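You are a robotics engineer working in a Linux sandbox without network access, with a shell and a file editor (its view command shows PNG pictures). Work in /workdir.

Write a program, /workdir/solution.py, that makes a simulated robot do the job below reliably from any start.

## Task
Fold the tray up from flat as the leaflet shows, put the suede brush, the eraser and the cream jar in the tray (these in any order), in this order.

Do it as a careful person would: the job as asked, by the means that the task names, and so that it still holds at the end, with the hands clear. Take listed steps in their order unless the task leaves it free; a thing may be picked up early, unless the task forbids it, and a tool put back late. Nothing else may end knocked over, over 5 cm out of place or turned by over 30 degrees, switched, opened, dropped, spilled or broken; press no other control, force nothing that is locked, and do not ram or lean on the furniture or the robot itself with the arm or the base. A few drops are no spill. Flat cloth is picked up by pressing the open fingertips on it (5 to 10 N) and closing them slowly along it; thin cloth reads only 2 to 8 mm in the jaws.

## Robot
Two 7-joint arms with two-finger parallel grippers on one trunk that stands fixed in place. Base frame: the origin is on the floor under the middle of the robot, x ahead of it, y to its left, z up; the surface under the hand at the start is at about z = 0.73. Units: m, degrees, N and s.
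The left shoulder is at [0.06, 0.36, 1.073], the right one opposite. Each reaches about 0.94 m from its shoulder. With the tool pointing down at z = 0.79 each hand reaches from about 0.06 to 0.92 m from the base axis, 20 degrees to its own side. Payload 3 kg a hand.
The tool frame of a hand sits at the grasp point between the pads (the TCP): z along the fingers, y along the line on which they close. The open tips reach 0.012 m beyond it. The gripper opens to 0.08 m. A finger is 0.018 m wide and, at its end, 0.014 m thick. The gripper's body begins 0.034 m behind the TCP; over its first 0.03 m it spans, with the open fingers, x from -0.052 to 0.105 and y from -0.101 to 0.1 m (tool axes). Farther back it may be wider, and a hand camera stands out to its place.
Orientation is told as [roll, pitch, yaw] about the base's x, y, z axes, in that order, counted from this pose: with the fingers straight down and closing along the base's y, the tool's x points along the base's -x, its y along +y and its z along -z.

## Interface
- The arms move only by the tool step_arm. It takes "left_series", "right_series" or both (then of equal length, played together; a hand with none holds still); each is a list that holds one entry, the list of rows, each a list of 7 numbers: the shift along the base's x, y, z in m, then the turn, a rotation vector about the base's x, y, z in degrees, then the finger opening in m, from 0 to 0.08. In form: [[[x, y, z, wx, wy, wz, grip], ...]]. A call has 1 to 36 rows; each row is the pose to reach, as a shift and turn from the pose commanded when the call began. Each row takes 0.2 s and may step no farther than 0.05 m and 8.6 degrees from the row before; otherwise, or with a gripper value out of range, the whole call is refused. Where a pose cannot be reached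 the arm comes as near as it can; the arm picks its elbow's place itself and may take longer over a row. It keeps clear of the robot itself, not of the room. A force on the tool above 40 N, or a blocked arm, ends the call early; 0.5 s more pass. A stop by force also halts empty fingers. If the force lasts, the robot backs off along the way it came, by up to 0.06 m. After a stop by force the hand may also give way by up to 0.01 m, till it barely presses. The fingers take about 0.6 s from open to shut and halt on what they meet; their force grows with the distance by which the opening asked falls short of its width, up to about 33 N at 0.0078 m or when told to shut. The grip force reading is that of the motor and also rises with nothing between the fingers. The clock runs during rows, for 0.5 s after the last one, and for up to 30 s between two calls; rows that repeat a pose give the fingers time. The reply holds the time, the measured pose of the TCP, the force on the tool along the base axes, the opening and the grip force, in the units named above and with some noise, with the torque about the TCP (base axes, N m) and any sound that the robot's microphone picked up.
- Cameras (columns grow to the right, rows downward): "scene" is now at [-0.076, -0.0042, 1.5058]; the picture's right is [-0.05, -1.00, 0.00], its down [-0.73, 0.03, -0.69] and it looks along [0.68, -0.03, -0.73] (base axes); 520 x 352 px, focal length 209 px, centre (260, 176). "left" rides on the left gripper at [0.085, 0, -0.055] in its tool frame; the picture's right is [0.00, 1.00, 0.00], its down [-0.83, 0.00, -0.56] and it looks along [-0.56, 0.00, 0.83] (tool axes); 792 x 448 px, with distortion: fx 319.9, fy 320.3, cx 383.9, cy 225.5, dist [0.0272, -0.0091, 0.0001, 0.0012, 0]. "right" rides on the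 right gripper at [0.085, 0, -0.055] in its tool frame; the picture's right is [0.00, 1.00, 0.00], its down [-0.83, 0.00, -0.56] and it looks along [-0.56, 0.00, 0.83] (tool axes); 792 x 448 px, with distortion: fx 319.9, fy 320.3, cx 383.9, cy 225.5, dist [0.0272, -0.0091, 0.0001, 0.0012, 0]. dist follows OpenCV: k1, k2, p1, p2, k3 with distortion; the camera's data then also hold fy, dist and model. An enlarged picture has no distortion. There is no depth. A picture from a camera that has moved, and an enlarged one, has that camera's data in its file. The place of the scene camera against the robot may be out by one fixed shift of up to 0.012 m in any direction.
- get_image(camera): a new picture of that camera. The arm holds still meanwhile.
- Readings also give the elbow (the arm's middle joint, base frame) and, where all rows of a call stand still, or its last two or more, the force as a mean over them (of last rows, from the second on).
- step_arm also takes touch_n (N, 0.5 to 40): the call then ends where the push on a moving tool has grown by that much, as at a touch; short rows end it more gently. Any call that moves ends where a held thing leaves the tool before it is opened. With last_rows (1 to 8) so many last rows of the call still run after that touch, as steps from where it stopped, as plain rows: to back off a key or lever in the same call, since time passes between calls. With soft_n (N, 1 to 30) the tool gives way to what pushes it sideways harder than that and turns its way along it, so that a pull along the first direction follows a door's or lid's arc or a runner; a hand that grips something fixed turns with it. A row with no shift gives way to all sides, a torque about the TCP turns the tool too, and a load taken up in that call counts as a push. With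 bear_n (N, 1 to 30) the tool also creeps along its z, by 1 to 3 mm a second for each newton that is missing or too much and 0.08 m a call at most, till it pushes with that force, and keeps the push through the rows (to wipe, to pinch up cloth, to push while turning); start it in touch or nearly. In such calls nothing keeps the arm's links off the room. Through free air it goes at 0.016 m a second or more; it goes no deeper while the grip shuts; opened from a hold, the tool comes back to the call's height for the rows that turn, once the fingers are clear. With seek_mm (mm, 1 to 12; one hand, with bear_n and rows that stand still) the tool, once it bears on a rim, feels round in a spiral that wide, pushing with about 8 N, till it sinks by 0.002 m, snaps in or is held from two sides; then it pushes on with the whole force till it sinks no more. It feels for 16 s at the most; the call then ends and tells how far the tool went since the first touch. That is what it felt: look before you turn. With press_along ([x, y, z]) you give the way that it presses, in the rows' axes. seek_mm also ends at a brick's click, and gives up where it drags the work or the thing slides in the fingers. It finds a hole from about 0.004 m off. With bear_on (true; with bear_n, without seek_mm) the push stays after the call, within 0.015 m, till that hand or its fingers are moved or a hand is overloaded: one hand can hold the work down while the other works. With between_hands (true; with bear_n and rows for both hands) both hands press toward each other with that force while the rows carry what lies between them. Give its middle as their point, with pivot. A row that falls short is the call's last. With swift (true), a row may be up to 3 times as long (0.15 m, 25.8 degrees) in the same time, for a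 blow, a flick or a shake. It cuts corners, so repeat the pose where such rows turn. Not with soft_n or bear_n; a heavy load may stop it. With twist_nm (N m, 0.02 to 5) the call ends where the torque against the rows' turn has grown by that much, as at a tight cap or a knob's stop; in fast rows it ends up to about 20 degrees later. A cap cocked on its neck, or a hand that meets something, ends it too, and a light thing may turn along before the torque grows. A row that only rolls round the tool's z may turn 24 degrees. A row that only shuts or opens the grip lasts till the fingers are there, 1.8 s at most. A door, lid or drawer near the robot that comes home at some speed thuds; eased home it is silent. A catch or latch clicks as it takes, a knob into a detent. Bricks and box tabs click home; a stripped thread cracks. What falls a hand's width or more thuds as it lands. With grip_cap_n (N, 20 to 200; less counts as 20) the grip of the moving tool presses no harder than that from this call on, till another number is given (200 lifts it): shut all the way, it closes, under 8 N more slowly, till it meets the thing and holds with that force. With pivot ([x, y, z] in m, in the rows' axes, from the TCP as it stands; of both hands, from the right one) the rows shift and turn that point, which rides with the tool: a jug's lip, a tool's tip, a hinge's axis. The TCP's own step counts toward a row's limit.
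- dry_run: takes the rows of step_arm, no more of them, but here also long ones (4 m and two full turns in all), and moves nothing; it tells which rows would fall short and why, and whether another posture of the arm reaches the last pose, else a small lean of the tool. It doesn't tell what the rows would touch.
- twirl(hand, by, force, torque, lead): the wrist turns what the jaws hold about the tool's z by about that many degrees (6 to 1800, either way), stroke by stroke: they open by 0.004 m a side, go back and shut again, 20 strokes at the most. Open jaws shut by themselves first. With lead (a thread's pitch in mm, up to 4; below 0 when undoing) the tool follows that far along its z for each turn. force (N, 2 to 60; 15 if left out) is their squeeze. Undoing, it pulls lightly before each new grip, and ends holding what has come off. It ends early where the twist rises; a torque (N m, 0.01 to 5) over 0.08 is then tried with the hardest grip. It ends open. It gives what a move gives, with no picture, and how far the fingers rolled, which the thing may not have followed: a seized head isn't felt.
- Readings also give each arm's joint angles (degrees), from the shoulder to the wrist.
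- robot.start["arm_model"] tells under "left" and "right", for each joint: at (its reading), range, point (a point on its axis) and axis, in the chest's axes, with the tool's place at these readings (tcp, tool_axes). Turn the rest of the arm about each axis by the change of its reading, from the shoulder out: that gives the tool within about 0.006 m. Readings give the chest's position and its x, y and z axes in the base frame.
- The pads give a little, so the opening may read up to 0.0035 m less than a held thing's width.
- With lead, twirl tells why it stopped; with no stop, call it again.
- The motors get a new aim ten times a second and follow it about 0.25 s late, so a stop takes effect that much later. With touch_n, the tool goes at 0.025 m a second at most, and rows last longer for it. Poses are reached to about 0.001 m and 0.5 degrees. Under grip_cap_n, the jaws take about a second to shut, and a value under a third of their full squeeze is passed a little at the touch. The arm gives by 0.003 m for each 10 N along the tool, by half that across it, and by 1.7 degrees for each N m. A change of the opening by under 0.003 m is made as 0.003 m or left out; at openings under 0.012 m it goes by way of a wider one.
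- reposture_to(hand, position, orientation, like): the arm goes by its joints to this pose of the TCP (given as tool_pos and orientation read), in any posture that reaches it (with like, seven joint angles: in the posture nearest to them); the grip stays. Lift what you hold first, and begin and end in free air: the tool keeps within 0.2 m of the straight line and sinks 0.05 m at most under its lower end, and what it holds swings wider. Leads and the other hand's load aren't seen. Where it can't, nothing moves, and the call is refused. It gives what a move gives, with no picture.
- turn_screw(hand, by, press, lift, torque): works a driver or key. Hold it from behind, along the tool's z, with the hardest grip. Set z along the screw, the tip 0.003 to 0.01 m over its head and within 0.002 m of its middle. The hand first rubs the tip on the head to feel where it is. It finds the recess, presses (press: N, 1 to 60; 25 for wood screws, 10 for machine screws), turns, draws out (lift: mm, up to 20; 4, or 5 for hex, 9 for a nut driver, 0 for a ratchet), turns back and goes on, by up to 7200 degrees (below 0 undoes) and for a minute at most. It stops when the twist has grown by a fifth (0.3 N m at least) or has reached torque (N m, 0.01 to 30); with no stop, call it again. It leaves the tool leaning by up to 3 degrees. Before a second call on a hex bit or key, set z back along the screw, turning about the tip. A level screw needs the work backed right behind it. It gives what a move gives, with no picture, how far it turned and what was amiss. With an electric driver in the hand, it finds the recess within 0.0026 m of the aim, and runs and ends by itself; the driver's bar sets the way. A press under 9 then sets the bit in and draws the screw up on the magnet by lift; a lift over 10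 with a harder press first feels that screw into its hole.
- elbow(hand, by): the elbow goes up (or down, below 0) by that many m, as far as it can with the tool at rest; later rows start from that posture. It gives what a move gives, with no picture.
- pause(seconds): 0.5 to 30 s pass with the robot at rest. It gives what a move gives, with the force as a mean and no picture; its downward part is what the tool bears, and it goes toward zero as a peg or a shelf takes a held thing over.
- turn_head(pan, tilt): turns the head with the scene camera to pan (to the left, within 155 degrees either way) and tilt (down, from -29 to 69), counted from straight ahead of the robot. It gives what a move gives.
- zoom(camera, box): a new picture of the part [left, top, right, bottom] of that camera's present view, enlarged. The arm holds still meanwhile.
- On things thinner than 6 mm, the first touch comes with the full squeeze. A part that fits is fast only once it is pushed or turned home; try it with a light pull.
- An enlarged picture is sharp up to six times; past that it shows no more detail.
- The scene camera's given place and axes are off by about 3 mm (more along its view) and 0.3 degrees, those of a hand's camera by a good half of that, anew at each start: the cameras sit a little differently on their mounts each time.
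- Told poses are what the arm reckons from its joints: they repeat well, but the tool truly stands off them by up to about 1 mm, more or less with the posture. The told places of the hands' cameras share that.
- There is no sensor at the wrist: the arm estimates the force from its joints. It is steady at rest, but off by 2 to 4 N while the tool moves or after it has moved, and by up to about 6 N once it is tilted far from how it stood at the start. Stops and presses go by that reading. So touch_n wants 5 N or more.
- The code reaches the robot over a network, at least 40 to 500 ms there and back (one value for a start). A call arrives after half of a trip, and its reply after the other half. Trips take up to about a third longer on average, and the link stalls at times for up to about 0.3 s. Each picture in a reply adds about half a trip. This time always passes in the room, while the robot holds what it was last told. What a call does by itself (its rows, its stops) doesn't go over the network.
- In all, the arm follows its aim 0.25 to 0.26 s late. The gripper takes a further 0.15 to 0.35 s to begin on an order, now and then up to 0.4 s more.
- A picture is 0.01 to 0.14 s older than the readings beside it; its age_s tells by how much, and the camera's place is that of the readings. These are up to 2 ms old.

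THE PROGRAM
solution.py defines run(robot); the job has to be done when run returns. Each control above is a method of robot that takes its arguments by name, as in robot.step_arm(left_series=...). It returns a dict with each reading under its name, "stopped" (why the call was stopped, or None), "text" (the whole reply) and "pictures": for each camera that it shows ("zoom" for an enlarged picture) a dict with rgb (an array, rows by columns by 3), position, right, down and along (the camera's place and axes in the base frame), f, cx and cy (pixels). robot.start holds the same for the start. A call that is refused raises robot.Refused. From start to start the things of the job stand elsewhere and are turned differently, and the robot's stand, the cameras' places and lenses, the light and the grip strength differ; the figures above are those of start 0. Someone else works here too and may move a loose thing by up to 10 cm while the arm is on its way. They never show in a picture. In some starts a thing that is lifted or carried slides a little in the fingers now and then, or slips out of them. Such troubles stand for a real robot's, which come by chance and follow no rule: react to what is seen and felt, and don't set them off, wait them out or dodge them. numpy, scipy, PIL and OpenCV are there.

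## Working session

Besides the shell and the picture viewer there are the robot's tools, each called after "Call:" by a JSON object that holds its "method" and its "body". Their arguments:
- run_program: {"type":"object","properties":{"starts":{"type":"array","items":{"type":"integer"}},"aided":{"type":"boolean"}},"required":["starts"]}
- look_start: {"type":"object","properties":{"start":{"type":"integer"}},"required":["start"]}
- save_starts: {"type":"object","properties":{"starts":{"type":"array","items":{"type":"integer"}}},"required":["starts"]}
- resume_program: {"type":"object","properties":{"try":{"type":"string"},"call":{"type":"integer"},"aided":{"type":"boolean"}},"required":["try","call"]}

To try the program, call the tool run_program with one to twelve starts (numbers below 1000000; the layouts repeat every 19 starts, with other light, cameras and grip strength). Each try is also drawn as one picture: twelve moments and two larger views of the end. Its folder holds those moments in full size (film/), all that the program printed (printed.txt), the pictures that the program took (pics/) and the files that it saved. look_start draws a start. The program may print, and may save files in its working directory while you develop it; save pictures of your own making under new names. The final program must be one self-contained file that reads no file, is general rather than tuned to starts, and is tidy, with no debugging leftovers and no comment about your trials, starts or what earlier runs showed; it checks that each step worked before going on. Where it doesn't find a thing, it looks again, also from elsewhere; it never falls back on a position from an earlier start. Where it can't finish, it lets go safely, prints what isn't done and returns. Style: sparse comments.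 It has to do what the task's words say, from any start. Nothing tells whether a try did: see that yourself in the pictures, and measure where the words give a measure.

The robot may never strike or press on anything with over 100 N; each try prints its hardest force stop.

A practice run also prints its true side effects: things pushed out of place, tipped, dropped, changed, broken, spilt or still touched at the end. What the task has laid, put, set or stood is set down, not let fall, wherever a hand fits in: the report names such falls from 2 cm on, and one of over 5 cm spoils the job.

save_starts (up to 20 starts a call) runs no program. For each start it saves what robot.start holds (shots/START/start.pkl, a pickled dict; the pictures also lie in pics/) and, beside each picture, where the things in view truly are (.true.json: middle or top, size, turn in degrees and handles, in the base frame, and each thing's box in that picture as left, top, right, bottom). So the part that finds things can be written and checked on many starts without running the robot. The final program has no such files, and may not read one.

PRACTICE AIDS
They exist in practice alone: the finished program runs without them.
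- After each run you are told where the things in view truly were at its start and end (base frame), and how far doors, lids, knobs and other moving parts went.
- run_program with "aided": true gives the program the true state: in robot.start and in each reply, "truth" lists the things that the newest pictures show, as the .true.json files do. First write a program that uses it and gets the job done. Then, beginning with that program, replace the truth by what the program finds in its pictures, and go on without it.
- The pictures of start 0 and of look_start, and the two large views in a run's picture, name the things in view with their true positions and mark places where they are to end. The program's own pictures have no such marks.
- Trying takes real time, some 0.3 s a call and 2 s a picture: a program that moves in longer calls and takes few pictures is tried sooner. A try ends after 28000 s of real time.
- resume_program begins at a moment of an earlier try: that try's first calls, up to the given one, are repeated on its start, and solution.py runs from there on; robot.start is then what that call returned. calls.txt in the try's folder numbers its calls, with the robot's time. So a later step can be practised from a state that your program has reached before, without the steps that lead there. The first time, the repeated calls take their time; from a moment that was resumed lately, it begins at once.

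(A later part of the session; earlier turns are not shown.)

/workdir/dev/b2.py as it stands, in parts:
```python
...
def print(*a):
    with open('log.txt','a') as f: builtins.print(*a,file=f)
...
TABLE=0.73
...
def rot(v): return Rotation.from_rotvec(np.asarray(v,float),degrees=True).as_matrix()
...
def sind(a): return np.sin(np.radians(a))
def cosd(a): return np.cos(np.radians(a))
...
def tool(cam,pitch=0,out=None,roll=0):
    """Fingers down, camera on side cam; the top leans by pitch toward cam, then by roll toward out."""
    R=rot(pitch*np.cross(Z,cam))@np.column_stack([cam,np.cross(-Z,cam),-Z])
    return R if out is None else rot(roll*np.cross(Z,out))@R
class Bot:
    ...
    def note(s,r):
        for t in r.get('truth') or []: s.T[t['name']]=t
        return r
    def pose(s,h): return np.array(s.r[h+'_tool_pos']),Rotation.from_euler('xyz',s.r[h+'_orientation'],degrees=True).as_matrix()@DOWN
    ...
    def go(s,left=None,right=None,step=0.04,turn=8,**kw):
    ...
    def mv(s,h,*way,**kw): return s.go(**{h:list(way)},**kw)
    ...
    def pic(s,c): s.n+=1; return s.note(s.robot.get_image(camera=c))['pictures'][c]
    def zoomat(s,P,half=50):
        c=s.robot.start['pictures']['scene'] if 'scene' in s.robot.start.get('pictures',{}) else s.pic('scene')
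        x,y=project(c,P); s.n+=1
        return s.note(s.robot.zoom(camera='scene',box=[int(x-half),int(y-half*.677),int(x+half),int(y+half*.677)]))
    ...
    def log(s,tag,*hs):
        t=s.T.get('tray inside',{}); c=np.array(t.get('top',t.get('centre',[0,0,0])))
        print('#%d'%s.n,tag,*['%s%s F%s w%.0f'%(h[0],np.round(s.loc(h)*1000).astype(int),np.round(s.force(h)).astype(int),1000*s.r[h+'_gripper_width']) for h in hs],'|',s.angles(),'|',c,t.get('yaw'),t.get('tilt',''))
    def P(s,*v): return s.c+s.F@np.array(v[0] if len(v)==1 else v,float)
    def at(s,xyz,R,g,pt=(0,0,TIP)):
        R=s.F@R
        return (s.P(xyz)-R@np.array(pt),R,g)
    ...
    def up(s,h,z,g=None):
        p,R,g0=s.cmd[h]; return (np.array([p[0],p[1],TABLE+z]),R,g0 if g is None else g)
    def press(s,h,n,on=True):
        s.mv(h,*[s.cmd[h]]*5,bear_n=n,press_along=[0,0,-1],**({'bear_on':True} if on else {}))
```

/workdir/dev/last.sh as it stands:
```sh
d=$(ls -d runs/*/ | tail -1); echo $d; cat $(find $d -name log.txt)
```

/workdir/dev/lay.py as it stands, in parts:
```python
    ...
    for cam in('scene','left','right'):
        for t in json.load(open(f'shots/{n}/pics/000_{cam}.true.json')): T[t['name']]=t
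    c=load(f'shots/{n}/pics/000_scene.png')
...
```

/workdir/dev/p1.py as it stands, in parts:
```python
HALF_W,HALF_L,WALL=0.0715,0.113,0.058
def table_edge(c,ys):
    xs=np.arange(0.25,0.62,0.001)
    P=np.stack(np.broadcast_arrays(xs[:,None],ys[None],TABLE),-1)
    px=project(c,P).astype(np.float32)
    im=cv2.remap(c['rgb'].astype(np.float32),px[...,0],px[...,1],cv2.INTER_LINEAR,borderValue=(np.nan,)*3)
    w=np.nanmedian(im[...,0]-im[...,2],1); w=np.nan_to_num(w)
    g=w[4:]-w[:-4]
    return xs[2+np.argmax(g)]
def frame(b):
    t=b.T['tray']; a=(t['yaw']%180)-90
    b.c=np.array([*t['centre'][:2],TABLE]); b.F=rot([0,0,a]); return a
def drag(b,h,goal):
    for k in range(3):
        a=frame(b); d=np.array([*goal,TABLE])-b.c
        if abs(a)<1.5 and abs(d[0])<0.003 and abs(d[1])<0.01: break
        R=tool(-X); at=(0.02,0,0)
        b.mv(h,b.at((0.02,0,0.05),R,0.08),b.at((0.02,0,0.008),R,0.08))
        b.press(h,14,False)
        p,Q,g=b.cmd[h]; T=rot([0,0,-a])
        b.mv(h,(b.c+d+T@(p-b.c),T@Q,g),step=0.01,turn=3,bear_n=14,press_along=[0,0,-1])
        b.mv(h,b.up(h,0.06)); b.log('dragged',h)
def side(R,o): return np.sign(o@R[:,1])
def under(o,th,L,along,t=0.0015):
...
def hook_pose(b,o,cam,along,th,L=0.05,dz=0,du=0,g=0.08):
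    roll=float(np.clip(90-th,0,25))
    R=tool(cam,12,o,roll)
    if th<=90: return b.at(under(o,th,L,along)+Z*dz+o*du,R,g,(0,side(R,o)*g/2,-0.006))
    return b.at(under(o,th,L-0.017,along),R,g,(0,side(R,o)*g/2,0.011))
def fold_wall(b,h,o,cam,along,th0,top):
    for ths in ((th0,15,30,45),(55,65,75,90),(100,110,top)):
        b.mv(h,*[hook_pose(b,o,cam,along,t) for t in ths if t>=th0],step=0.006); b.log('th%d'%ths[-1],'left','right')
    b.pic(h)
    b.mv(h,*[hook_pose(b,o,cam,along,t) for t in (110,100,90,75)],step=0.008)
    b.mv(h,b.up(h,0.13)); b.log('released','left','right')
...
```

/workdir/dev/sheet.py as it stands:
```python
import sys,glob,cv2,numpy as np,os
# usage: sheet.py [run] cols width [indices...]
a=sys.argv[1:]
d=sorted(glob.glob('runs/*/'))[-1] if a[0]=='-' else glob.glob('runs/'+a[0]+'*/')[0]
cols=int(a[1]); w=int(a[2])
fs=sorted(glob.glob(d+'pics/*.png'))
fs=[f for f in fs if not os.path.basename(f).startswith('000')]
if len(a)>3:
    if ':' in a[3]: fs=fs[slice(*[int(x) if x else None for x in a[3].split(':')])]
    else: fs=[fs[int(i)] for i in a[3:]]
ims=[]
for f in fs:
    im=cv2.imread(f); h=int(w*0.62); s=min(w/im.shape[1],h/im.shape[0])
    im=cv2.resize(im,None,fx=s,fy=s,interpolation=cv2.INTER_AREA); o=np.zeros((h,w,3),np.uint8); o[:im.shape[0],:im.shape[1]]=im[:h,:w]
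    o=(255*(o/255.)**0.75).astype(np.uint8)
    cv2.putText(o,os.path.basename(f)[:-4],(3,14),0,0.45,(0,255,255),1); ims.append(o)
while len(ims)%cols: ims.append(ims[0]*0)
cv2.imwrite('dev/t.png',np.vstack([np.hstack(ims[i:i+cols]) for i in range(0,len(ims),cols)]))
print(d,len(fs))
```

View /workdir/dev/t.png

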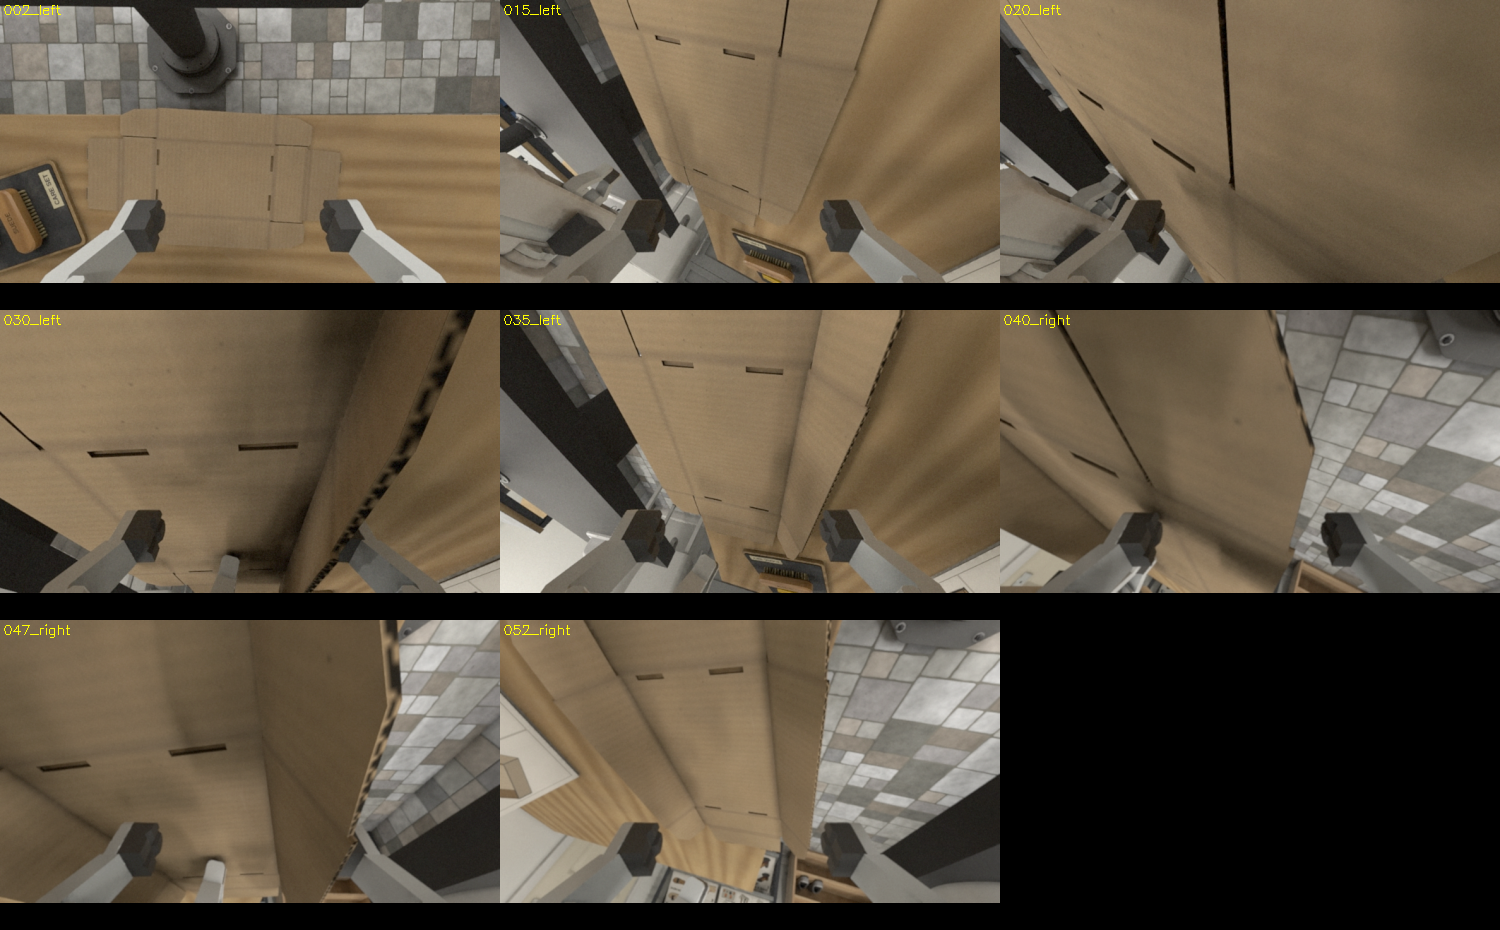

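```bash
cd /workdir && sed -i "s/for t in json.load(open(f'shots\/{n}\/pics\/000_{cam}.true.json')): T/for t in json.load(open(f'shots\/{n}\/pics\/000_{cam}.true.json'))['things']: T/" dev/lay.py && python3 dev/lay.py && echo ok
```

```text
0 E 0.398 tray [0.679, 0.26] -28.0 board left [ 0.66 -0.03] near [ 0.5  -0.29] leaf [0. 0.] items [[0.69, -0.142], [0.649, -0.211], [0.605, -0.285]]
1 E 0.364 tray [0.545, 0.108] 20.0 board left [ 0.52 -0.19] near [ 0.42 -0.33] leaf [ 0.73 -0.11] items [[0.53, -0.305], [0.596, -0.35], [0.668, -0.399]]
2 E 0.400 tray [0.627, 0.017] 25.0 board left [ 0.61 -0.21] near [ 0.54 -0.36] leaf [0.83 0.31] items [[0.782, -0.371], [0.708, -0.34], [0.628, -0.306]]
3 E 0.322 tray [0.501, 0.121] 11.0 board left [ 0.74 -0.08] near [ 0.45 -0.13] leaf [0.68 0.39] items [[0.686, -0.174], [0.608, -0.189], [0.522, -0.206]]
4 E 0.318 tray [0.501, 0.215] -12.0 board left [ 0.46 -0.13] near [ 0.41 -0.29] leaf [0.65 0.33] items [[0.506, -0.241], [0.581, -0.268], [0.663, -0.298]]
5 E 0.368 tray [0.503, 0.199] -3.0 board left [ 0.62 -0.04] near [ 0.46 -0.1 ] leaf [0.74 0.32] items [[0.565, -0.139], [0.591, -0.215], [0.619, -0.297]]
6 E 0.418 tray [0.562, 0.184] 17.0 board left [ 0.68 -0.1 ] near [ 0.52 -0.13] leaf [0. 0.] items [[0.646, -0.334], [0.629, -0.256], [0.612, -0.17]]
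7 E 0.426 tray [0.608, 0.271] 7.0 board left [0.63 0.02] near [ 0.61 -0.28] leaf [0. 0.] items [[0.7, -0.212], [0.705, -0.132], [0.711, -0.045]]
8 E 0.372 tray [0.545, 0.174] 10.0 board left [ 0.71 -0.06] near [ 0.5  -0.27] leaf [0.7  0.44] items [[0.72, -0.169], [0.664, -0.226], [0.604, -0.289]]
9 E 0.424 tray [0.641, 0.23] 7.0 board left [ 0.59 -0.05] near [ 0.55 -0.21] leaf [0.79 0.05] items [[0.788, -0.181], [0.71, -0.163], [0.626, -0.142]]
10 E 0.376 tray [0.587, 0.214] -11.0 board left [ 0.5  -0.17] near [ 0.48 -0.34] leaf [ 0.73 -0.07] items [[0.711, -0.287], [0.632, -0.275], [0.546, -0.262]]
11 E 0.476 tray [0.686, 0.22] 1.0 board left [ 0.78 -0.05] near [ 0.63 -0.31] leaf [0. 0.] items [[0.738, -0.285], [0.778, -0.215], [0.821, -0.139]]Traceback (most recent call last):
  File "/workdir/dev/lay.py", line 17, in <module>
    B=T['small black work board']; r=rect(B['centre'],B['size'],B['yaw']); k=np.argmax(r[:,1])
      ~^^^^^^^^^^^^^^^^^^^^^^^^^^
KeyError: 'small black work board'
```

```bash
cd /workdir && sed -i "s/B=T\['small black work board'\]/B=T.get('small black work board',dict(centre=(0,0),size=(0,0),yaw=0))/" dev/lay.py && python3 dev/lay.py | tail -7
```

```text
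12 E 0.420 tray [0.606, 0.148] -13.0 board left [0. 0.] near [0. 0.] leaf [0.78 0.06] items [[0.728, -0.128], [0.734, -0.208], [0.741, -0.294]]
13 E 0.366 tray [0.579, 0.316] -8.0 board left [0.53 0.  ] near [ 0.41 -0.12] leaf [0.73 0.06] items [[0.637, -0.214], [0.579, -0.159], [0.516, -0.099]]
14 E 0.422 tray [0.653, 0.08] -18.0 board left [ 0.6 -0.2] near [ 0.54 -0.49] leaf [0. 0.] items [[0.643, -0.435], [0.658, -0.357], [0.675, -0.271]]
15 E 0.470 tray [0.606, 0.078] 11.0 board left [ 0.77 -0.2 ] near [ 0.48 -0.28] leaf [0. 0.] items [[0.721, -0.301], [0.644, -0.323], [0.561, -0.348]]
16 E 0.310 tray [0.478, 0.228] 22.0 board left [0. 0.] near [0. 0.] leaf [0. 0.] items [[0.558, -0.16], [0.631, -0.193], [0.711, -0.228]]
17 E 0.430 tray [0.691, 0.164] 0.0 board left [0. 0.] near [0. 0.] leaf [0. 0.] items [[0.709, -0.263], [0.781, -0.299], [0.859, -0.337]]
18 E 0.412 tray [0.627, 0.31] -19.0 board left [ 0.63 -0.01] near [ 0.57 -0.17] leaf [0. 0.] items [[0.667, -0.118], [0.741, -0.148], [0.821, -0.181]]
```

View /workdir/dev/t.png

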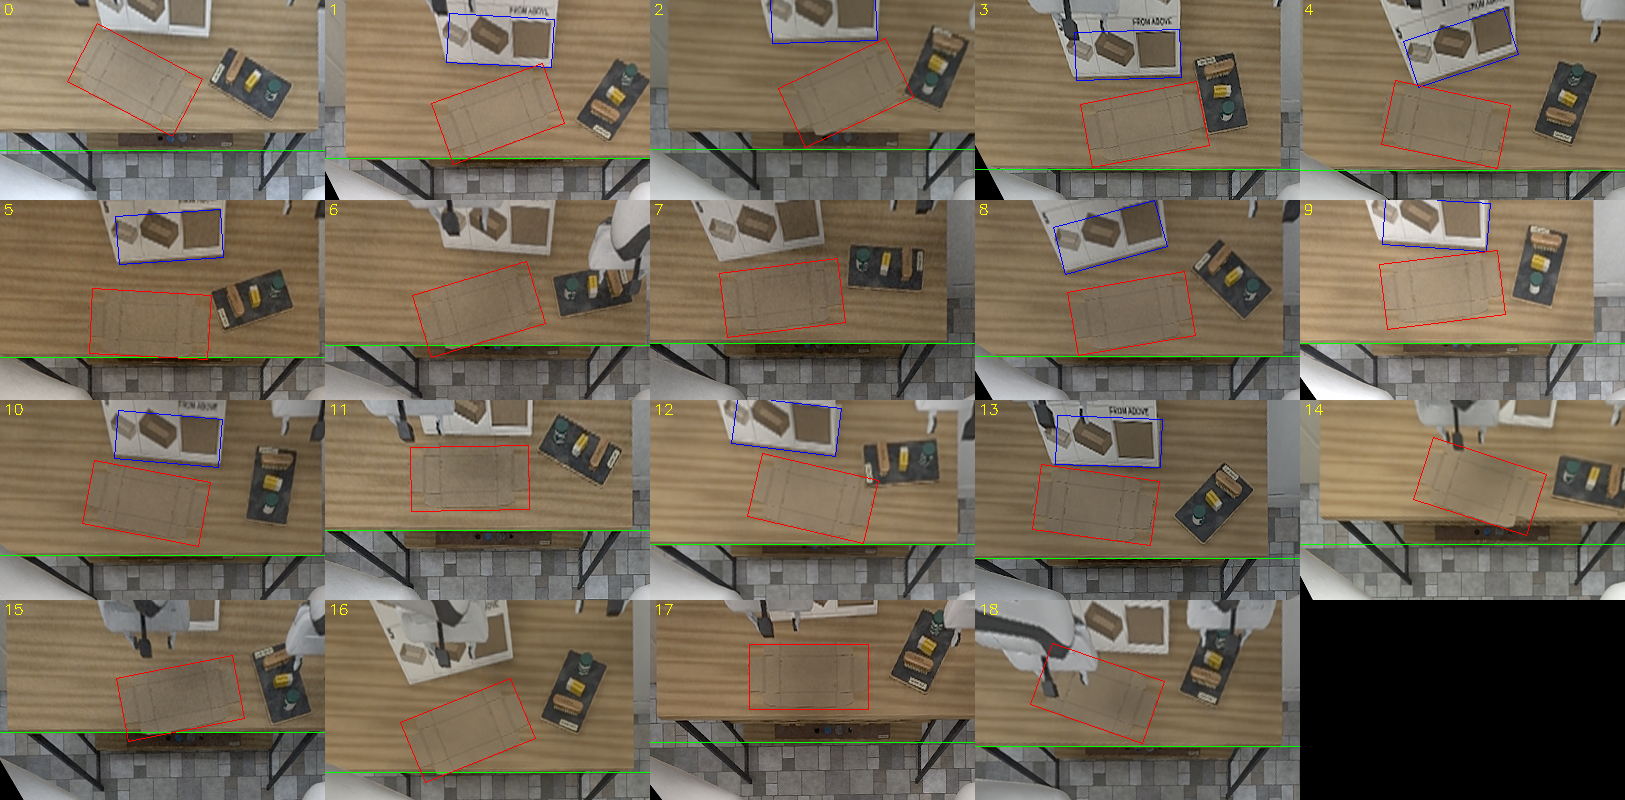

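```bash
cd /workdir
cat >> dev/b2.py <<'EOF'
    def sync(s,h): s.cmd[h][:2]=s.pose(h)
    def rise(s,h,dz,g=None):
        p,R,g0=s.cmd[h]; g=g0 if g is None else g
        s.mv(h,(p+Z*0.012,R,g),(p+Z*dz,R,g),(p+Z*dz,R,g)); s.sync(h)
    def wait(s,t): s.r=s.note(s.robot.pause(seconds=t)); s.n+=1
EOF
python3 - <<'EOF'
s=open('/workdir/dev/p1.py').read()
s=s[:s.index('def drag')]+'''def drag(b,h,goal):
    for k in range(3):
        a=frame(b); d=np.array([*goal,TABLE])-b.c
        if abs(a)<1.5 and abs(d[0])<0.004 and abs(d[1])<0.01: break
        R=tool(-X)
        b.mv(h,b.at((0.02,0,0.05),R,0.08),b.at((0.02,0,0.02),R,0.08),b.at((0.02,0,0.008),R,0.08))
        b.press(h,10,False)
        p,Q,g=b.cmd[h]; T=rot([0,0,-a])
        b.mv(h,(b.c+d+T@(p-b.c),T@Q,g),step=0.004,turn=1.5,bear_n=10,press_along=[0,0,-1])
        b.rise(h,0.05); b.log('dragged',h)
'''+s[s.index('def side'):s.index('def fold_wall')].replace('L=0.05,','L=0.052,')+'''def fold_wall(b,h,o,cam,along,th0,top=150):
    b.mv(h,*[hook_pose(b,o,cam,along,t) for t in (th0,15,30,45,55,65,75,90,100,110) if t>=th0],step=0.008); b.log('th110','left','right'); frame(b)
    b.mv(h,*[hook_pose(b,o,cam,along,t) for t in np.linspace(115,top,5)],step=0.006); b.wait(8); b.log('top','left','right')
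    b.mv(h,*[hook_pose(b,o,cam,along,t) for t in (135,120,105,90,70)],step=0.01)
    b.mv(h,b.up(h,0.13)); b.log('released','left','right')
def long_walls(b):
    frame(b)
    b.go(left=[(np.array([0.45,0.25,1.02]),tool(-X,-30),0.08)],right=[(np.array([0.45,-0.2,1.0]),tool(-X),0.0)])
    E=table_edge(b.pic('left'),np.arange(0.0,0.5,0.004)); print('edge',E)
    drag(b,'left',(E+0.075,0.28)); frame(b)
    RS=tool(-X,10,-Y,10)
    b.go(left=[b.up('left',0.15),hook_pose(b,X,Y,Y*0.085,0,dz=0.12,du=0.02)],right=[b.at((-0.12,-0.2,0.15),RS,0),b.at((-0.12,-0.05,0.08),RS,0)])
    b.pic('left'); frame(b)
    b.go(left=[hook_pose(b,X,Y,Y*0.085,0,dz=0.06,du=0.02)],right=[b.at((-0.12,-0.05,0.02),RS,0),b.at((-0.12,-0.05,0.007),RS,0)])
    b.mv('right',b.at((-0.12,-0.05,-0.004),RS,0),step=0.003); b.log('seesaw','right')
    b.mv('left',hook_pose(b,X,Y,Y*0.085,0,dz=0.024,du=0.02),hook_pose(b,X,Y,Y*0.085,0,dz=0.024,du=-0.002),step=0.01); b.log('hook in','left')
    RH=tool(-X,15,-Y,12)
    b.mv('right',b.at((-0.12,-0.05,0.012),RS,0),step=0.004)
    b.mv('right',b.at((-0.11,-0.05,0.04),RS,0),b.at((0.005,-0.05,0.04),RH,0))
    b.mv('right',b.at((0.005,-0.05,0.008),RH,0),step=0.005)
    b.press('right',25); b.log('held','left','right'); frame(b)
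    fold_wall(b,'left',X,Y,Y*0.085,30)
    b.rise('right',0.12); b.pic('left'); frame(b); b.log('far done')
    RH=tool(-X,-10,Y,12)
    b.go(left=[b.at((0.0,0.05,0.1),RH,0)],right=[hook_pose(b,-X,-Y,-Y*0.085,0,dz=0.12,du=0.025)])
    b.go(left=[b.at((0.0,0.05,0.02),RH,0),b.at((0.0,0.05,0.009),RH,0)],right=[hook_pose(b,-X,-Y,-Y*0.085,0,dz=0.01,du=0.025),hook_pose(b,-X,-Y,-Y*0.085,0,dz=-0.006,du=0.025)])
    b.press('left',25); b.pic('right'); frame(b); b.log('held','left','right')
    b.mv('right',hook_pose(b,-X,-Y,-Y*0.085,0,dz=-0.006),step=0.01)
    fold_wall(b,'right',-X,-Y,-Y*0.085,0)
    b.rise('left',0.12); b.pic('right'); b.log('near done'); frame(b)
'''
open('/workdir/dev/p1.py','w').write(s)
EOF
cat > dev/p2.py <<'EOF'
EAR_Y=0.110
def pinch(b,h,sy,lean=5):
    R=tool(-sy*Y,15,-X,lean); x=-HALF_W-0.038*sind(lean)
    other='left' if h=='right' else 'right'
    b.go(**{h:[b.up(h,0.14),b.at((x,-sy*0.06,0.1),R,0.04)],other:[b.up(other,0.14),b.at((0.0,sy*0.15,0.14),tool(sy*Y,0),0.08)]})
    b.mv(h,b.at((x,-sy*0.06,0.038),R,0.04),step=0.02)
    b.mv(h,(None,None,0.0),(None,None,0.0)); b.log('pinched',h)
def carry(b,h,d,lift=0.004):
    p,R,g=b.cmd[h]
    b.mv(h,(p+Z*lift,R,g),(p+d+Z*lift,R,g),(p+d,R,g),step=0.01); b.c=b.c+d
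def ear_pose(b,sx,sy,phi,gap=0,z=0.038,lean=5):
    o=sx*X; R=tool(sy*Y,12,o,lean); s=side(R,o)
    H=np.array([sx*(HALF_W+z*sind(lean)),sy*EAR_Y,z])
    d=np.array([-sx*sind(phi),sy*cosd(phi),0]); n=np.array([sx*cosd(phi),sy*sind(phi),0])
    r=0.052 if phi<=90 else 0.0375
    c=H+r*d+n*(0.0015+gap)
    g=0.07 if phi<=130 else abs(H[0])+0.0015-abs(c[0])+(0.01 if phi<145 else 0)
    return b.at(c,R,g,(-0.009,-s*(g/2+(0.0145 if phi<=90 else 0)),0.011))
def ear(b,h,sx,sy,top=152):
    p,R,g=ear_pose(b,sx,sy,0,0.012)
    b.mv(h,b.up(h,0.11),(p+Z*0.05,R,g),(p,R,g))
    b.mv(h,*[ear_pose(b,sx,sy,t) for t in (0,20,40,60,75,90,105,120,130,140,top,top,top)],step=0.015); b.log('ear',h)
    b.wait(8); b.log('  dwelt',h)
    b.mv(h,*[ear_pose(b,sx,sy,t) for t in (140,130,130,110,90,75)],step=0.015)
    b.mv(h,b.up(h,0.11)); b.log('  rel','left','right')
def ears(b):
    pinch(b,'left',-1); frame(b)
    carry(b,'left',X*0.02); b.press('left',8); b.pic('right'); frame(b)
    for sx in(1,-1): ear(b,'right',sx,-1)
    b.pic('right')
    b.mv('left',(None,None,0.04),(None,None,0.04)); b.rise('left',0.08); frame(b)
    pinch(b,'right',1); b.press('right',8); b.pic('left'); frame(b)
    for sx in(1,-1): ear(b,'left',sx,1)
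    b.pic('left'); b.log('ears done')
EOF
cat > dev/x1.py <<'EOF'
def run(robot):
    b=Bot(robot); long_walls(b); ears(b)
EOF
cat dev/b2.py dev/p1.py dev/p2.py dev/x1.py > solution.py
```

```text
(no output)
```

Call:
{"method": "run_program", "body": {"starts": [5], "aided": true}}

```text
start 5: the program ran to its end; ended at 185 s after 73 calls; force stops 1, the hardest at 40 N; side effects: none; picture: runs/021_start5/film.png
truly, at the start (base frame, m): tray middle [0.503, 0.199, 0.731], turned -93.0 degrees; suede brush middle [0.565, -0.139, 0.755], turned -157.0 degrees; tray inside top [0.507, 0.198, 0.733], turned -93.0 degrees; eraser middle [0.591, -0.215, 0.75], turned -168.0 degrees; cream jar middle [0.619, -0.297, 0.76], turned -161.0 degrees; small black work board middle [0.589, -0.21, 0.735], turned -161.0 degrees; tray left back ear middle [0.61, 0.335, 0.731], turned to 0.0 degrees (shut 90.0, open 0.0); tray back wall middle [0.603, 0.193, 0.731], turned to 0.0 degrees (shut 90.0, open 0.0); tray left outer wall middle [0.511, 0.341, 0.731], turned to 0.0 degrees (shut 90.0, open 0.0); tray left wall top middle [0.513, 0.373, 0.731], turned to 0.0 degrees (shut 90.0, open 0.0); tray left inner wall middle [0.515, 0.405, 0.731], turned to 0.0 degrees (shut 90.0, open 0.0); tray left front ear middle [0.412, 0.346, 0.731], turned to 0.0 degrees (shut 90.0, open 0.0); tray leaflet middle [0.853, 0.121, 0.863], turned -86.0 degrees; tray front wall middle [0.402, 0.204, 0.731], turned to 0.0 degrees (shut 90.0, open 0.0); tray right back ear middle [0.594, 0.051, 0.731], turned to 0.0 degrees (shut 90.0, open 0.0); tray right outer wall middle [0.495, 0.056, 0.731], turned to 0.0 degrees (shut 90.0, open 0.0)
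truly, at the end (base frame, m): tray middle [0.5, 0.262, 0.732], turned -54.0 degrees; suede brush middle [0.565, -0.139, 0.755], turned -157.0 degrees; tray inside top [0.503, 0.264, 0.733], turned -54.0 degrees; eraser middle [0.591, -0.215, 0.75], turned -168.0 degrees; cream jar middle [0.619, -0.297, 0.76], turned -161.0 degrees; tray front wall middle [0.42, 0.203, 0.742], turned to 20.5 degrees (shut 90.0, open 0.0); tray left front ear middle [0.337, 0.319, 0.741], turned to -0.0 degrees (shut 90.0, open 0.0); tray right front ear middle [0.505, 0.089, 0.741], turned to -0.6 degrees (shut 90.0, open 0.0); tray right outer wall middle [0.584, 0.147, 0.732], turned to 0.0 degrees (shut 90.0, open 0.0); tray left wall top middle [0.397, 0.403, 0.731], turned to 0.0 degrees (shut 90.0, open 0.0); tray left outer wall middle [0.416, 0.377, 0.732], turned to -0.0 degrees (shut 90.0, open 0.0); tray left inner wall middle [0.378, 0.429, 0.732], turned to 0.0 degrees (shut 90.0, open 0.0); tray back wall middle [0.563, 0.308, 0.76], turned to 76.2 degrees (shut 90.0, open 0.0); tray left back ear middle [0.466, 0.4, 0.764], turned to 49.1 degrees (shut 90.0, open 0.0); tray right wall top middle [0.603, 0.121, 0.732], turned to -0.0 degrees (shut 90.0, open 0.0); tray right back ear middle [0.647, 0.193, 0.758], turned to -0.9 degrees (shut 90.0, open 0.0)
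truly, parts that move: tray left back ear turns from 90 (shut) to 0 (open) degrees: 0 at the start, -0.9 to 91.6 on the way, 49.1 at the end; tray back wall turns from 90 (shut) to 0 (open) degrees: 0 at the start, 0 to 134.7 on the way, 76.2 at the end; tray left outer wall turns from 90 (shut) to 0 (open) degrees: 0 at the start, 0 to 0.7 on the way, -0 at the end; tray left wall top turns from 90 (shut) to 0 (open) degrees: 0 at the start, 0 to 0 on the way, 0 at the end; tray left inner wall turns from 90 (shut) to 0 (open) degrees: 0 at the start, 0 to 0 on the way, 0 at the end; tray left front ear turns from 90 (shut) to 0 (open) degrees: 0 at the start, 0 to 0 on the way, -0 at the end; tray front wall turns from 90 (shut) to 0 (open) degrees: 0 at the start, -0.7 to 46.1 on the way, 20.5 at the end; tray right back ear turns from 90 (shut) to 0 (open) degrees: 0 at the start, -0.9 to 3.3 on the way, -0.9 at the end
```

```bash
cd /workdir && sh dev/last.sh | cut -c1-200
```

```text
runs/021_start5/
edge 0.3770000000000001
#6 dragged l[-36  79  48] F[ 0  0 -1] w80 |  | [0.463 0.256 0.733] -91.0 
#10 dragged l[12 24 48] F[-2  1  0] w80 |  | [0.458 0.271 0.733] -90.0 
#14 seesaw r[-120  -51   -3] F[1 0 1] w0 | fw=-0.7 | [0.456 0.271 0.747] -90.0 
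#15 hook in l[78 81 25] F[-3  1  0] w80 | fw=-0.7 | [0.456 0.271 0.747] -90.0 
#19 held l[77 81 25] F[-4  2 -4] w80 r[  6 -50   7] F[ 2 -3 21] w0 | bw=21.9 fw=-0.7 rbe=1.3 row=1.3 | [0.456 0.271 0.735] -90.0 
#20 th110 l[25 85 37] F[ 6 -3  5] w80 r[  6 -48   6] F[-2 -2 24] w0 | bw=92.8 fw=-0.7 rbe=1.3 row=0.6 | [0.453 0.273 0.733] -88.0 
#22 top l[ 5 85 24] F[ 2 -2  7] w80 r[  7 -50   6] F[-3 -1 26] w0 | bw=134.7 lbe=-0.9 rbe=-0.9 | [0.45  0.274 0.733] -86.0 
#24 released l[ 48  81 119] F[-2 -1 -1] w80 r[  7 -50   6] F[-3 -1 26] w0 | bw=79.3 lbe=-0.9 rbe=-0.9 | [0.45  0.274 0.733] -86.0 
#26 far done | bw=79.3 lbe=-0.9 rbe=-0.9 | [0.45  0.271 0.733] -86.0 
#30 held l[ 0 50  5] F[-9 -2 26] w0 r[-105  -81   -5] F[ 3  3 -1] w80 | bw=79.3 lbe=-0.9 rbe=-0.9 | [0.45  0.271 0.733] -86.0 
  STOP stopped in row 14 (left hand): the force on the tool passed its limit at 40 N (the reading
#32 th110 l[ 5 51  7] F[ 1 -1  0] w10 r[-48 -82  48] F[2 0 0] w80 | bw=79.0 fw=46.1 lbe=-0.9 low=0.7 rbe=-0.9 | [0.464 0.279 0.733] -78.0 
#34 top l[-3 46  6] F[0 3 2] w0 r[ -4 -84  19] F[-1 -3  1] w80 | bw=78.6 fw=40.1 lbe=-0.9 rbe=-0.9 | [0.5   0.301 0.733] -52.0 
#36 released l[-4 46  6] F[-2  2  2] w0 r[-50 -79 119] F[1 2 0] w80 | bw=78.6 fw=28.2 lbe=-0.9 rbe=-0.9 | [0.5   0.301 0.733] -52.0 
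#38 near done | bw=78.6 fw=28.2 lbe=-0.9 rbe=-0.9 | [0.499 0.301 0.733] -52.0 
#41 pinched l[-74  60  38] F[-1 -4 -1] w0 | bw=78.6 fw=28.2 lbe=-0.9 rbe=-0.9 | [0.499 0.301 0.733] -52.0 
  REACH ['right hand out of reach, approached as far as the arm can: row 4 (row 4: the arm is stretched; short by 0.022 m and 2.0 degrees)']
  REACH ['right hand out of reach, approached as far as the arm can: row 1 (row 1: the arm is stretched; short by 0.014 m and 1.0 degrees)']
#46 ear r[  46 -156   90] F[ 1 -1  0] w70 | bw=78.6 fw=28.2 lbe=-0.9 rbe=-0.9 | [0.499 0.301 0.733] -52.0 
#47   dwelt r[  46 -156   90] F[ 1 -1  0] w70 | bw=78.6 fw=28.2 lbe=-0.9 rbe=-0.9 | [0.499 0.301 0.733] -52.0 
  REACH ['right hand out of reach, approached as far as the arm can: row 1 (row 1: the arm is stretched; short by 0.013 m and 1.0 degrees)']
#49   rel l[-59  48  11] F[-2  1 -1] w0 r[  46 -154   98] F[1 0 0] w70 | bw=78.6 fw=28.2 lbe=-0.9 rbe=-0.9 | [0.499 0.301 0.733] -52.0 
#51 ear r[-65 -86  34] F[ 0  0 -1] w20 | bw=78.5 fw=25.2 lbe=-0.9 rbe=-0.9 rfe=-1.2 | [0.501 0.315 0.733] -49.0 
#52   dwelt r[-65 -86  34] F[ 0  0 -1] w20 | bw=78.5 fw=25.2 lbe=-0.9 rbe=-0.9 rfe=-1.2 | [0.501 0.315 0.733] -49.0 
#54   rel l[-59  48  11] F[ 0  1 -1] w0 r[ -74 -133   98] F[ 2  0 -1] w70 | bw=78.5 fw=24.9 lbe=-0.9 rbe=-0.9 rfe=-1.2 | [0.501 0.314 0.733] -49.0 
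#60 pinched r[-74 -60  38] F[0 0 1] w0 | bw=78.5 fw=23.0 lbe=-0.9 rbe=-0.9 rfe=-1.2 | [0.484 0.303 0.733] -48.0 
#64 ear l[66 86 34] F[-1  1  1] w20 | bw=76.4 fw=19.4 lbe=91.6 rbe=-0.9 rfe=-0.6 | [0.504 0.283 0.733] -57.0 
#65   dwelt l[66 86 34] F[-1  1  1] w20 | bw=76.4 fw=19.4 lbe=91.5 rbe=-0.9 rfe=-0.6 | [0.504 0.283 0.733] -57.0 
#67   rel l[ 75 133  98] F[-1  1 -2] w70 r[-74 -60   9] F[1 0 0] w0 | bw=76.2 fw=20.5 lbe=49.1 rbe=-0.9 rfe=-0.6 | [0.503 0.264 0.733] -54.0 
  REACH ['left hand out of reach, approached as far as the arm can: row 5 (row 5: joint 4 at its end (1 is at the shoulder); short by 0.008 m and 0.0 degrees)']
#69 ear l[-66  87  34] F[-4  0  0] w20 | bw=76.2 fw=20.5 lbe=49.1 rbe=-0.9 rfe=-0.6 | [0.503 0.264 0.733] -54.0 
#70   dwelt l[-66  87  34] F[-4  0  0] w20 | bw=76.2 fw=20.5 lbe=49.1 rbe=-0.9 rfe=-0.6 | [0.503 0.264 0.733] -54.0 
#72   rel l[-74 133  97] F[-2  1 -2] w70 r[-75 -60   9] F[2 0 0] w0 | bw=76.2 fw=20.5 lbe=49.1 rbe=-0.9 rfe=-0.6 | [0.503 0.264 0.733] -54.0 
#73 ears done | bw=76.2 fw=20.5 lbe=49.1 rbe=-0.9 rfe=-0.6 | [0.503 0.264 0.733] -54.0 
```

```bash
cd /workdir && cat > dev/x1.py <<'EOF'
def run(robot):
    b=Bot(robot); b.pic('right'); frame(b); b.sync('right')
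    for t in (0,20,40,55,65,72,78,84,90,100,110,120):
        b.mv('right',hook_pose(b,-X,-Y,-Y*0.085,t),step=0.008); b.log('th%d'%t,'left','right')
        if t in(65,84) or b.r['stopped']: b.zoomat(b.P(0,0,0.06),36)
        if b.r['stopped']: print(b.r['text']); b.pic('left'); break
EOF
cat dev/b2.py dev/p1.py dev/p2.py dev/x1.py > solution.py
```

```text
(no output)
```

Call:
{"method": "resume_program", "body": {"try": "021_start5", "call": 31, "aided": true}}

```text
start 5: the program ran to its end; ended at 81 s after 17 calls; force stops 0; side effects: care tray is still touched; care tray front is still touched; picture: runs/022_start5/film.png
truly, at the start (base frame, m): tray middle [0.503, 0.199, 0.731], turned -93.0 degrees; suede brush middle [0.565, -0.139, 0.755], turned -157.0 degrees; tray inside top [0.507, 0.198, 0.733], turned -93.0 degrees; eraser middle [0.591, -0.215, 0.75], turned -168.0 degrees; cream jar middle [0.619, -0.297, 0.76], turned -161.0 degrees; small black work board middle [0.589, -0.21, 0.735], turned -161.0 degrees; tray left back ear middle [0.61, 0.335, 0.731], turned to 0.0 degrees (shut 90.0, open 0.0); tray back wall middle [0.603, 0.193, 0.731], turned to 0.0 degrees (shut 90.0, open 0.0); tray left outer wall middle [0.511, 0.341, 0.731], turned to 0.0 degrees (shut 90.0, open 0.0); tray left wall top middle [0.513, 0.373, 0.731], turned to 0.0 degrees (shut 90.0, open 0.0); tray left inner wall middle [0.515, 0.405, 0.731], turned to 0.0 degrees (shut 90.0, open 0.0); tray left front ear middle [0.412, 0.346, 0.731], turned to 0.0 degrees (shut 90.0, open 0.0); tray leaflet middle [0.853, 0.121, 0.863], turned -86.0 degrees; tray front wall middle [0.402, 0.204, 0.731], turned to 0.0 degrees (shut 90.0,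 open 0.0); tray right back ear middle [0.594, 0.051, 0.731], turned to 0.0 degrees (shut 90.0, open 0.0); tray right outer wall middle [0.495, 0.056, 0.731], turned to 0.0 degrees (shut 90.0, open 0.0)
truly, at the end (base frame, m): tray middle [0.452, 0.271, 0.731], turned -84.0 degrees; suede brush middle [0.565, -0.139, 0.755], turned -157.0 degrees; tray inside top [0.456, 0.271, 0.733], turned -84.0 degrees; eraser middle [0.591, -0.215, 0.75], turned -168.0 degrees; cream jar middle [0.619, -0.297, 0.76], turned -161.0 degrees; tray right front ear middle [0.401, 0.123, 0.759], turned to 0.0 degrees (shut 90.0, open 0.0); tray right outer wall middle [0.466, 0.129, 0.732], turned to 0.0 degrees (shut 90.0, open 0.0); tray front wall middle [0.387, 0.264, 0.76], turned to 102.7 degrees (shut 90.0, open 0.0); tray left outer wall middle [0.437, 0.413, 0.732], turned to 0.0 degrees (shut 90.0, open 0.0); tray back wall middle [0.528, 0.279, 0.76], turned to 79.3 degrees (shut 90.0, open 0.0); tray right wall top middle [0.47, 0.097, 0.732], turned to -0.0 degrees (shut 90.0, open 0.0); tray left front ear middle [0.372, 0.405, 0.759], turned to -0.0 degrees (shut 90.0, open 0.0); tray left back ear middle [0.514, 0.42, 0.759], turned to -0.9 degrees (shut 90.0, open 0.0); tray right back ear middle [0.543, 0.137, 0.759], turned to -0.9 degrees (shut 90.0, open 0.0); tray left wall top middle [0.433, 0.445, 0.732], turned to -0.0 degrees (shut 90.0, open 0.0); tray right inner wall middle [0.473, 0.065, 0.732], turned to -0.0 degrees (shut 90.0, open 0.0)
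truly, parts that move: tray left back ear turns from 90 (shut) to 0 (open) degrees: 0 at the start, -0.9 to 0 on the way, -0.9 at the end; tray back wall turns from 90 (shut) to 0 (open) degrees: 0 at the start, 0 to 134.7 on the way, 79.3 at the end; tray left outer wall turns from 90 (shut) to 0 (open) degrees: 0 at the start, 0 to 0 on the way, 0 at the end; tray left wall top turns from 90 (shut) to 0 (open) degrees: 0 at the start, 0 to 0 on the way, -0 at the end; tray left inner wall turns from 90 (shut) to 0 (open) degrees: 0 at the start, 0 to 0 on the way, -0 at the end; tray left front ear turns from 90 (shut) to 0 (open) degrees: 0 at the start, 0 to 0 on the way, -0 at the end; tray front wall turns from 90 (shut) to 0 (open) degrees: 0 at the start, -0.7 to 102.7 on the way, 102.7 at the end; tray right back ear turns from 90 (shut) to 0 (open) degrees: 0 at the start, -0.9 to 3.3 on the way, -0.9 at the end
```

```bash
cd /workdir && sh dev/last.sh | cut -c1-250; python3 dev/sheet.py - 3 500
```

```text
runs/022_start5/
#2 th0 l[ 0 50  5] F[-8 -2 24] w0 r[-80 -81   1] F[ 3  1 -1] w80 | bw=79.3 fw=1.5 lbe=-0.9 | [0.45  0.271 0.733] -86.0 
#3 th20 l[ 1 50  5] F[-7 -2 23] w0 r[-76 -81  17] F[ 3  1 -6] w80 | bw=79.3 fw=18.8 lbe=-0.9 | [0.451 0.271 0.733] -86.0 
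#4 th40 l[ 1 50  5] F[-7 -2 26] w0 r[-69 -81  34] F[ 1  2 -5] w80 | bw=79.3 fw=37.7 lbe=-0.9 | [0.452 0.271 0.733] -86.0 
#5 th55 l[ 2 50  5] F[-5 -2 25] w0 r[-60 -82  43] F[ 0  0 -6] w80 | bw=79.3 fw=50.1 lbe=-0.9 | [0.453 0.271 0.733] -85.0 
#6 th65 l[ 3 50  5] F[-4 -2 24] w0 r[-52 -82  48] F[-1 -1 -3] w80 | bw=79.3 fw=59.2 lbe=-0.9 rbe=-0.9 | [0.454 0.271 0.733] -85.0 
#9 th72 l[ 3 50  4] F[-3 -2 26] w0 r[-47 -81  47] F[-1  0 -2] w80 | bw=79.3 fw=64.7 lbe=-0.9 rbe=-0.9 | [0.455 0.271 0.733] -84.0 
#10 th78 l[ 4 50  4] F[-2 -2 24] w0 r[-42 -81  44] F[-3  0  0] w80 | bw=79.3 fw=69.7 lbe=-0.9 rbe=-0.9 | [0.455 0.271 0.733] -84.0 
#11 th84 l[ 4 50  4] F[-2 -2 24] w0 r[-37 -80  41] F[-3 -1  1] w80 | bw=79.3 fw=75.6 lbe=-0.9 rbe=-0.9 | [0.455 0.271 0.733] -84.0 
#14 th90 l[ 4 50  4] F[-2 -3 24] w0 r[-33 -80  38] F[-4  1  0] w80 | bw=79.3 fw=81.7 lbe=-0.9 rbe=-0.9 | [0.455 0.271 0.733] -84.0 
#15 th100 l[ 4 50  4] F[-2 -2 24] w0 r[-27 -83  38] F[-3  2  1] w80 | bw=79.3 fw=87.3 lbe=-0.9 rbe=-0.9 | [0.455 0.271 0.733] -84.0 
#16 th110 l[ 4 50  4] F[-2 -2 23] w0 r[-23 -83  37] F[-5  0  4] w80 | bw=79.3 fw=93.0 lbe=-0.9 rbe=-0.9 | [0.455 0.271 0.733] -84.0 
#17 th120 l[ 4 50  5] F[-2 -2 24] w0 r[-17 -83  35] F[-5  1  6] w80 | bw=79.3 fw=102.6 lbe=-0.9 rbe=-0.9 | [0.456 0.271 0.733] -84.0 
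runs/022_start5/ 5
```

```bash
cd /workdir && cat > dev/mj.py <<'EOF'
import mujoco,numpy as np
from scipy.spatial.transform import Rotation as Ro
rng=np.random.default_rng(0)
def test(name,big,small,sample,N=60000,flag=''):
    xml=f'''<mujoco><option>{flag}</option><asset><mesh name="f" vertex="-.009 -.007 0 .009 -.007 0 .009 .007 0 -.009 .007 0 -.0105 -.007 .05 .0105 -.007 .05 .0105 .019 .04 -.0105 .019 .04"/></asset><worldbody><geom type="box" size="{big}"/><body><freejoint/><geom {small}/></body></worldbody></mujoco>'''
    m=mujoco.MjModel.from_xml_string(xml); d=mujoco.MjData(m); bad=0; worst=0; miss=0
    for i in range(N):
        p,q,pen=sample(); d.qpos[:3]=p; d.qpos[3:]=q[[3,0,1,2]]; mujoco.mj_kinematics(m,d); mujoco.mj_collision(m,d)
        if d.ncon==0: miss+=1; continue
        w=-d.contact.dist.min()
        if w>pen+0.0005: bad+=1; worst=max(worst,w)
    print(name,'bad',bad,'worst %.4f'%worst,'miss',miss)
def mk(V,top,xy,tilt,yaw,base=(0,0,0)):
    V=np.array(V)
    def s():
        R=Ro.from_euler('xyz',np.array(base)+[rng.normal()*tilt,rng.normal()*tilt,rng.uniform(-yaw,yaw)],degrees=True)
        pen=rng.uniform(0.00005,0.0008); z=top-pen-R.apply(V)[:,2].min()
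        return np.array([*xy(),z]),R.as_quat(),pen
    return s
box=lambda a,b,c:[(i*a,j*b,k*c) for i in(1,-1) for j in(1,-1) for k in(1,-1)]
card='type="box" size=".0715 .113 .0015"'; CV=box(.0715,.113,.0015)
test('card mid table','.35 .65 .015',card,mk(CV,.015,lambda:rng.uniform(-.1,.1,2),0.05,5))
test('card at edge','.35 .65 .015',card,mk(CV,.015,lambda:(-.35+rng.uniform(.06,.08),.1),0.05,5))
test('card at edge flat','.35 .65 .015',card,mk(CV,.015,lambda:(-.35+rng.uniform(.06,.08),.1),0.002,5))
pad='type="box" size=".0085 .004 .0085"'; PV=box(.0085,.004,.0085)
test('pad flat','.0715 .113 .0015',pad,mk(PV,.0015,lambda:rng.uniform(-.05,.05,2),0.3,5))
test('pad tilted','.0715 .113 .0015',pad,mk(PV,.0015,lambda:rng.uniform(-.05,.05,2),0.3,5,(12,10,0)))
FV=[(-.009,-.007,0),(.009,-.007,0),(.009,.007,0),(-.009,.007,0)]
for fl in('','<flag nativeccd="disable"/>'):
  test('mesh flat'+fl,'.0715 .113 .0015','type="mesh" mesh="f"',mk(FV,.0015,lambda:rng.uniform(-.05,.05,2),0.3,5),flag=fl)
  test('mesh tilted'+fl,'.0715 .113 .0015','type="mesh" mesh="f"',mk(FV,.0015,lambda:rng.uniform(-.05,.05,2),0.3,5,(12,10,0)),flag=fl)
EOF
timeout 550 python3 dev/mj.py
```

```text
card mid table bad 0 worst 0.0000 miss 0
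card at edge bad 0 worst 0.0000 miss 0
card at edge flat bad 0 worst 0.0000 miss 0
pad flat bad 0 worst 0.0000 miss 0
pad tilted bad 0 worst 0.0000 miss 0
mesh flat bad 0 worst 0.0000 miss 0
mesh tilted bad 0 worst 0.0000 miss 0
mesh flat<flag nativeccd="disable"/> bad 3 worst 0.0013 miss 0
mesh tilted<flag nativeccd="disable"/> bad 10 worst 0.0013 miss 0
```

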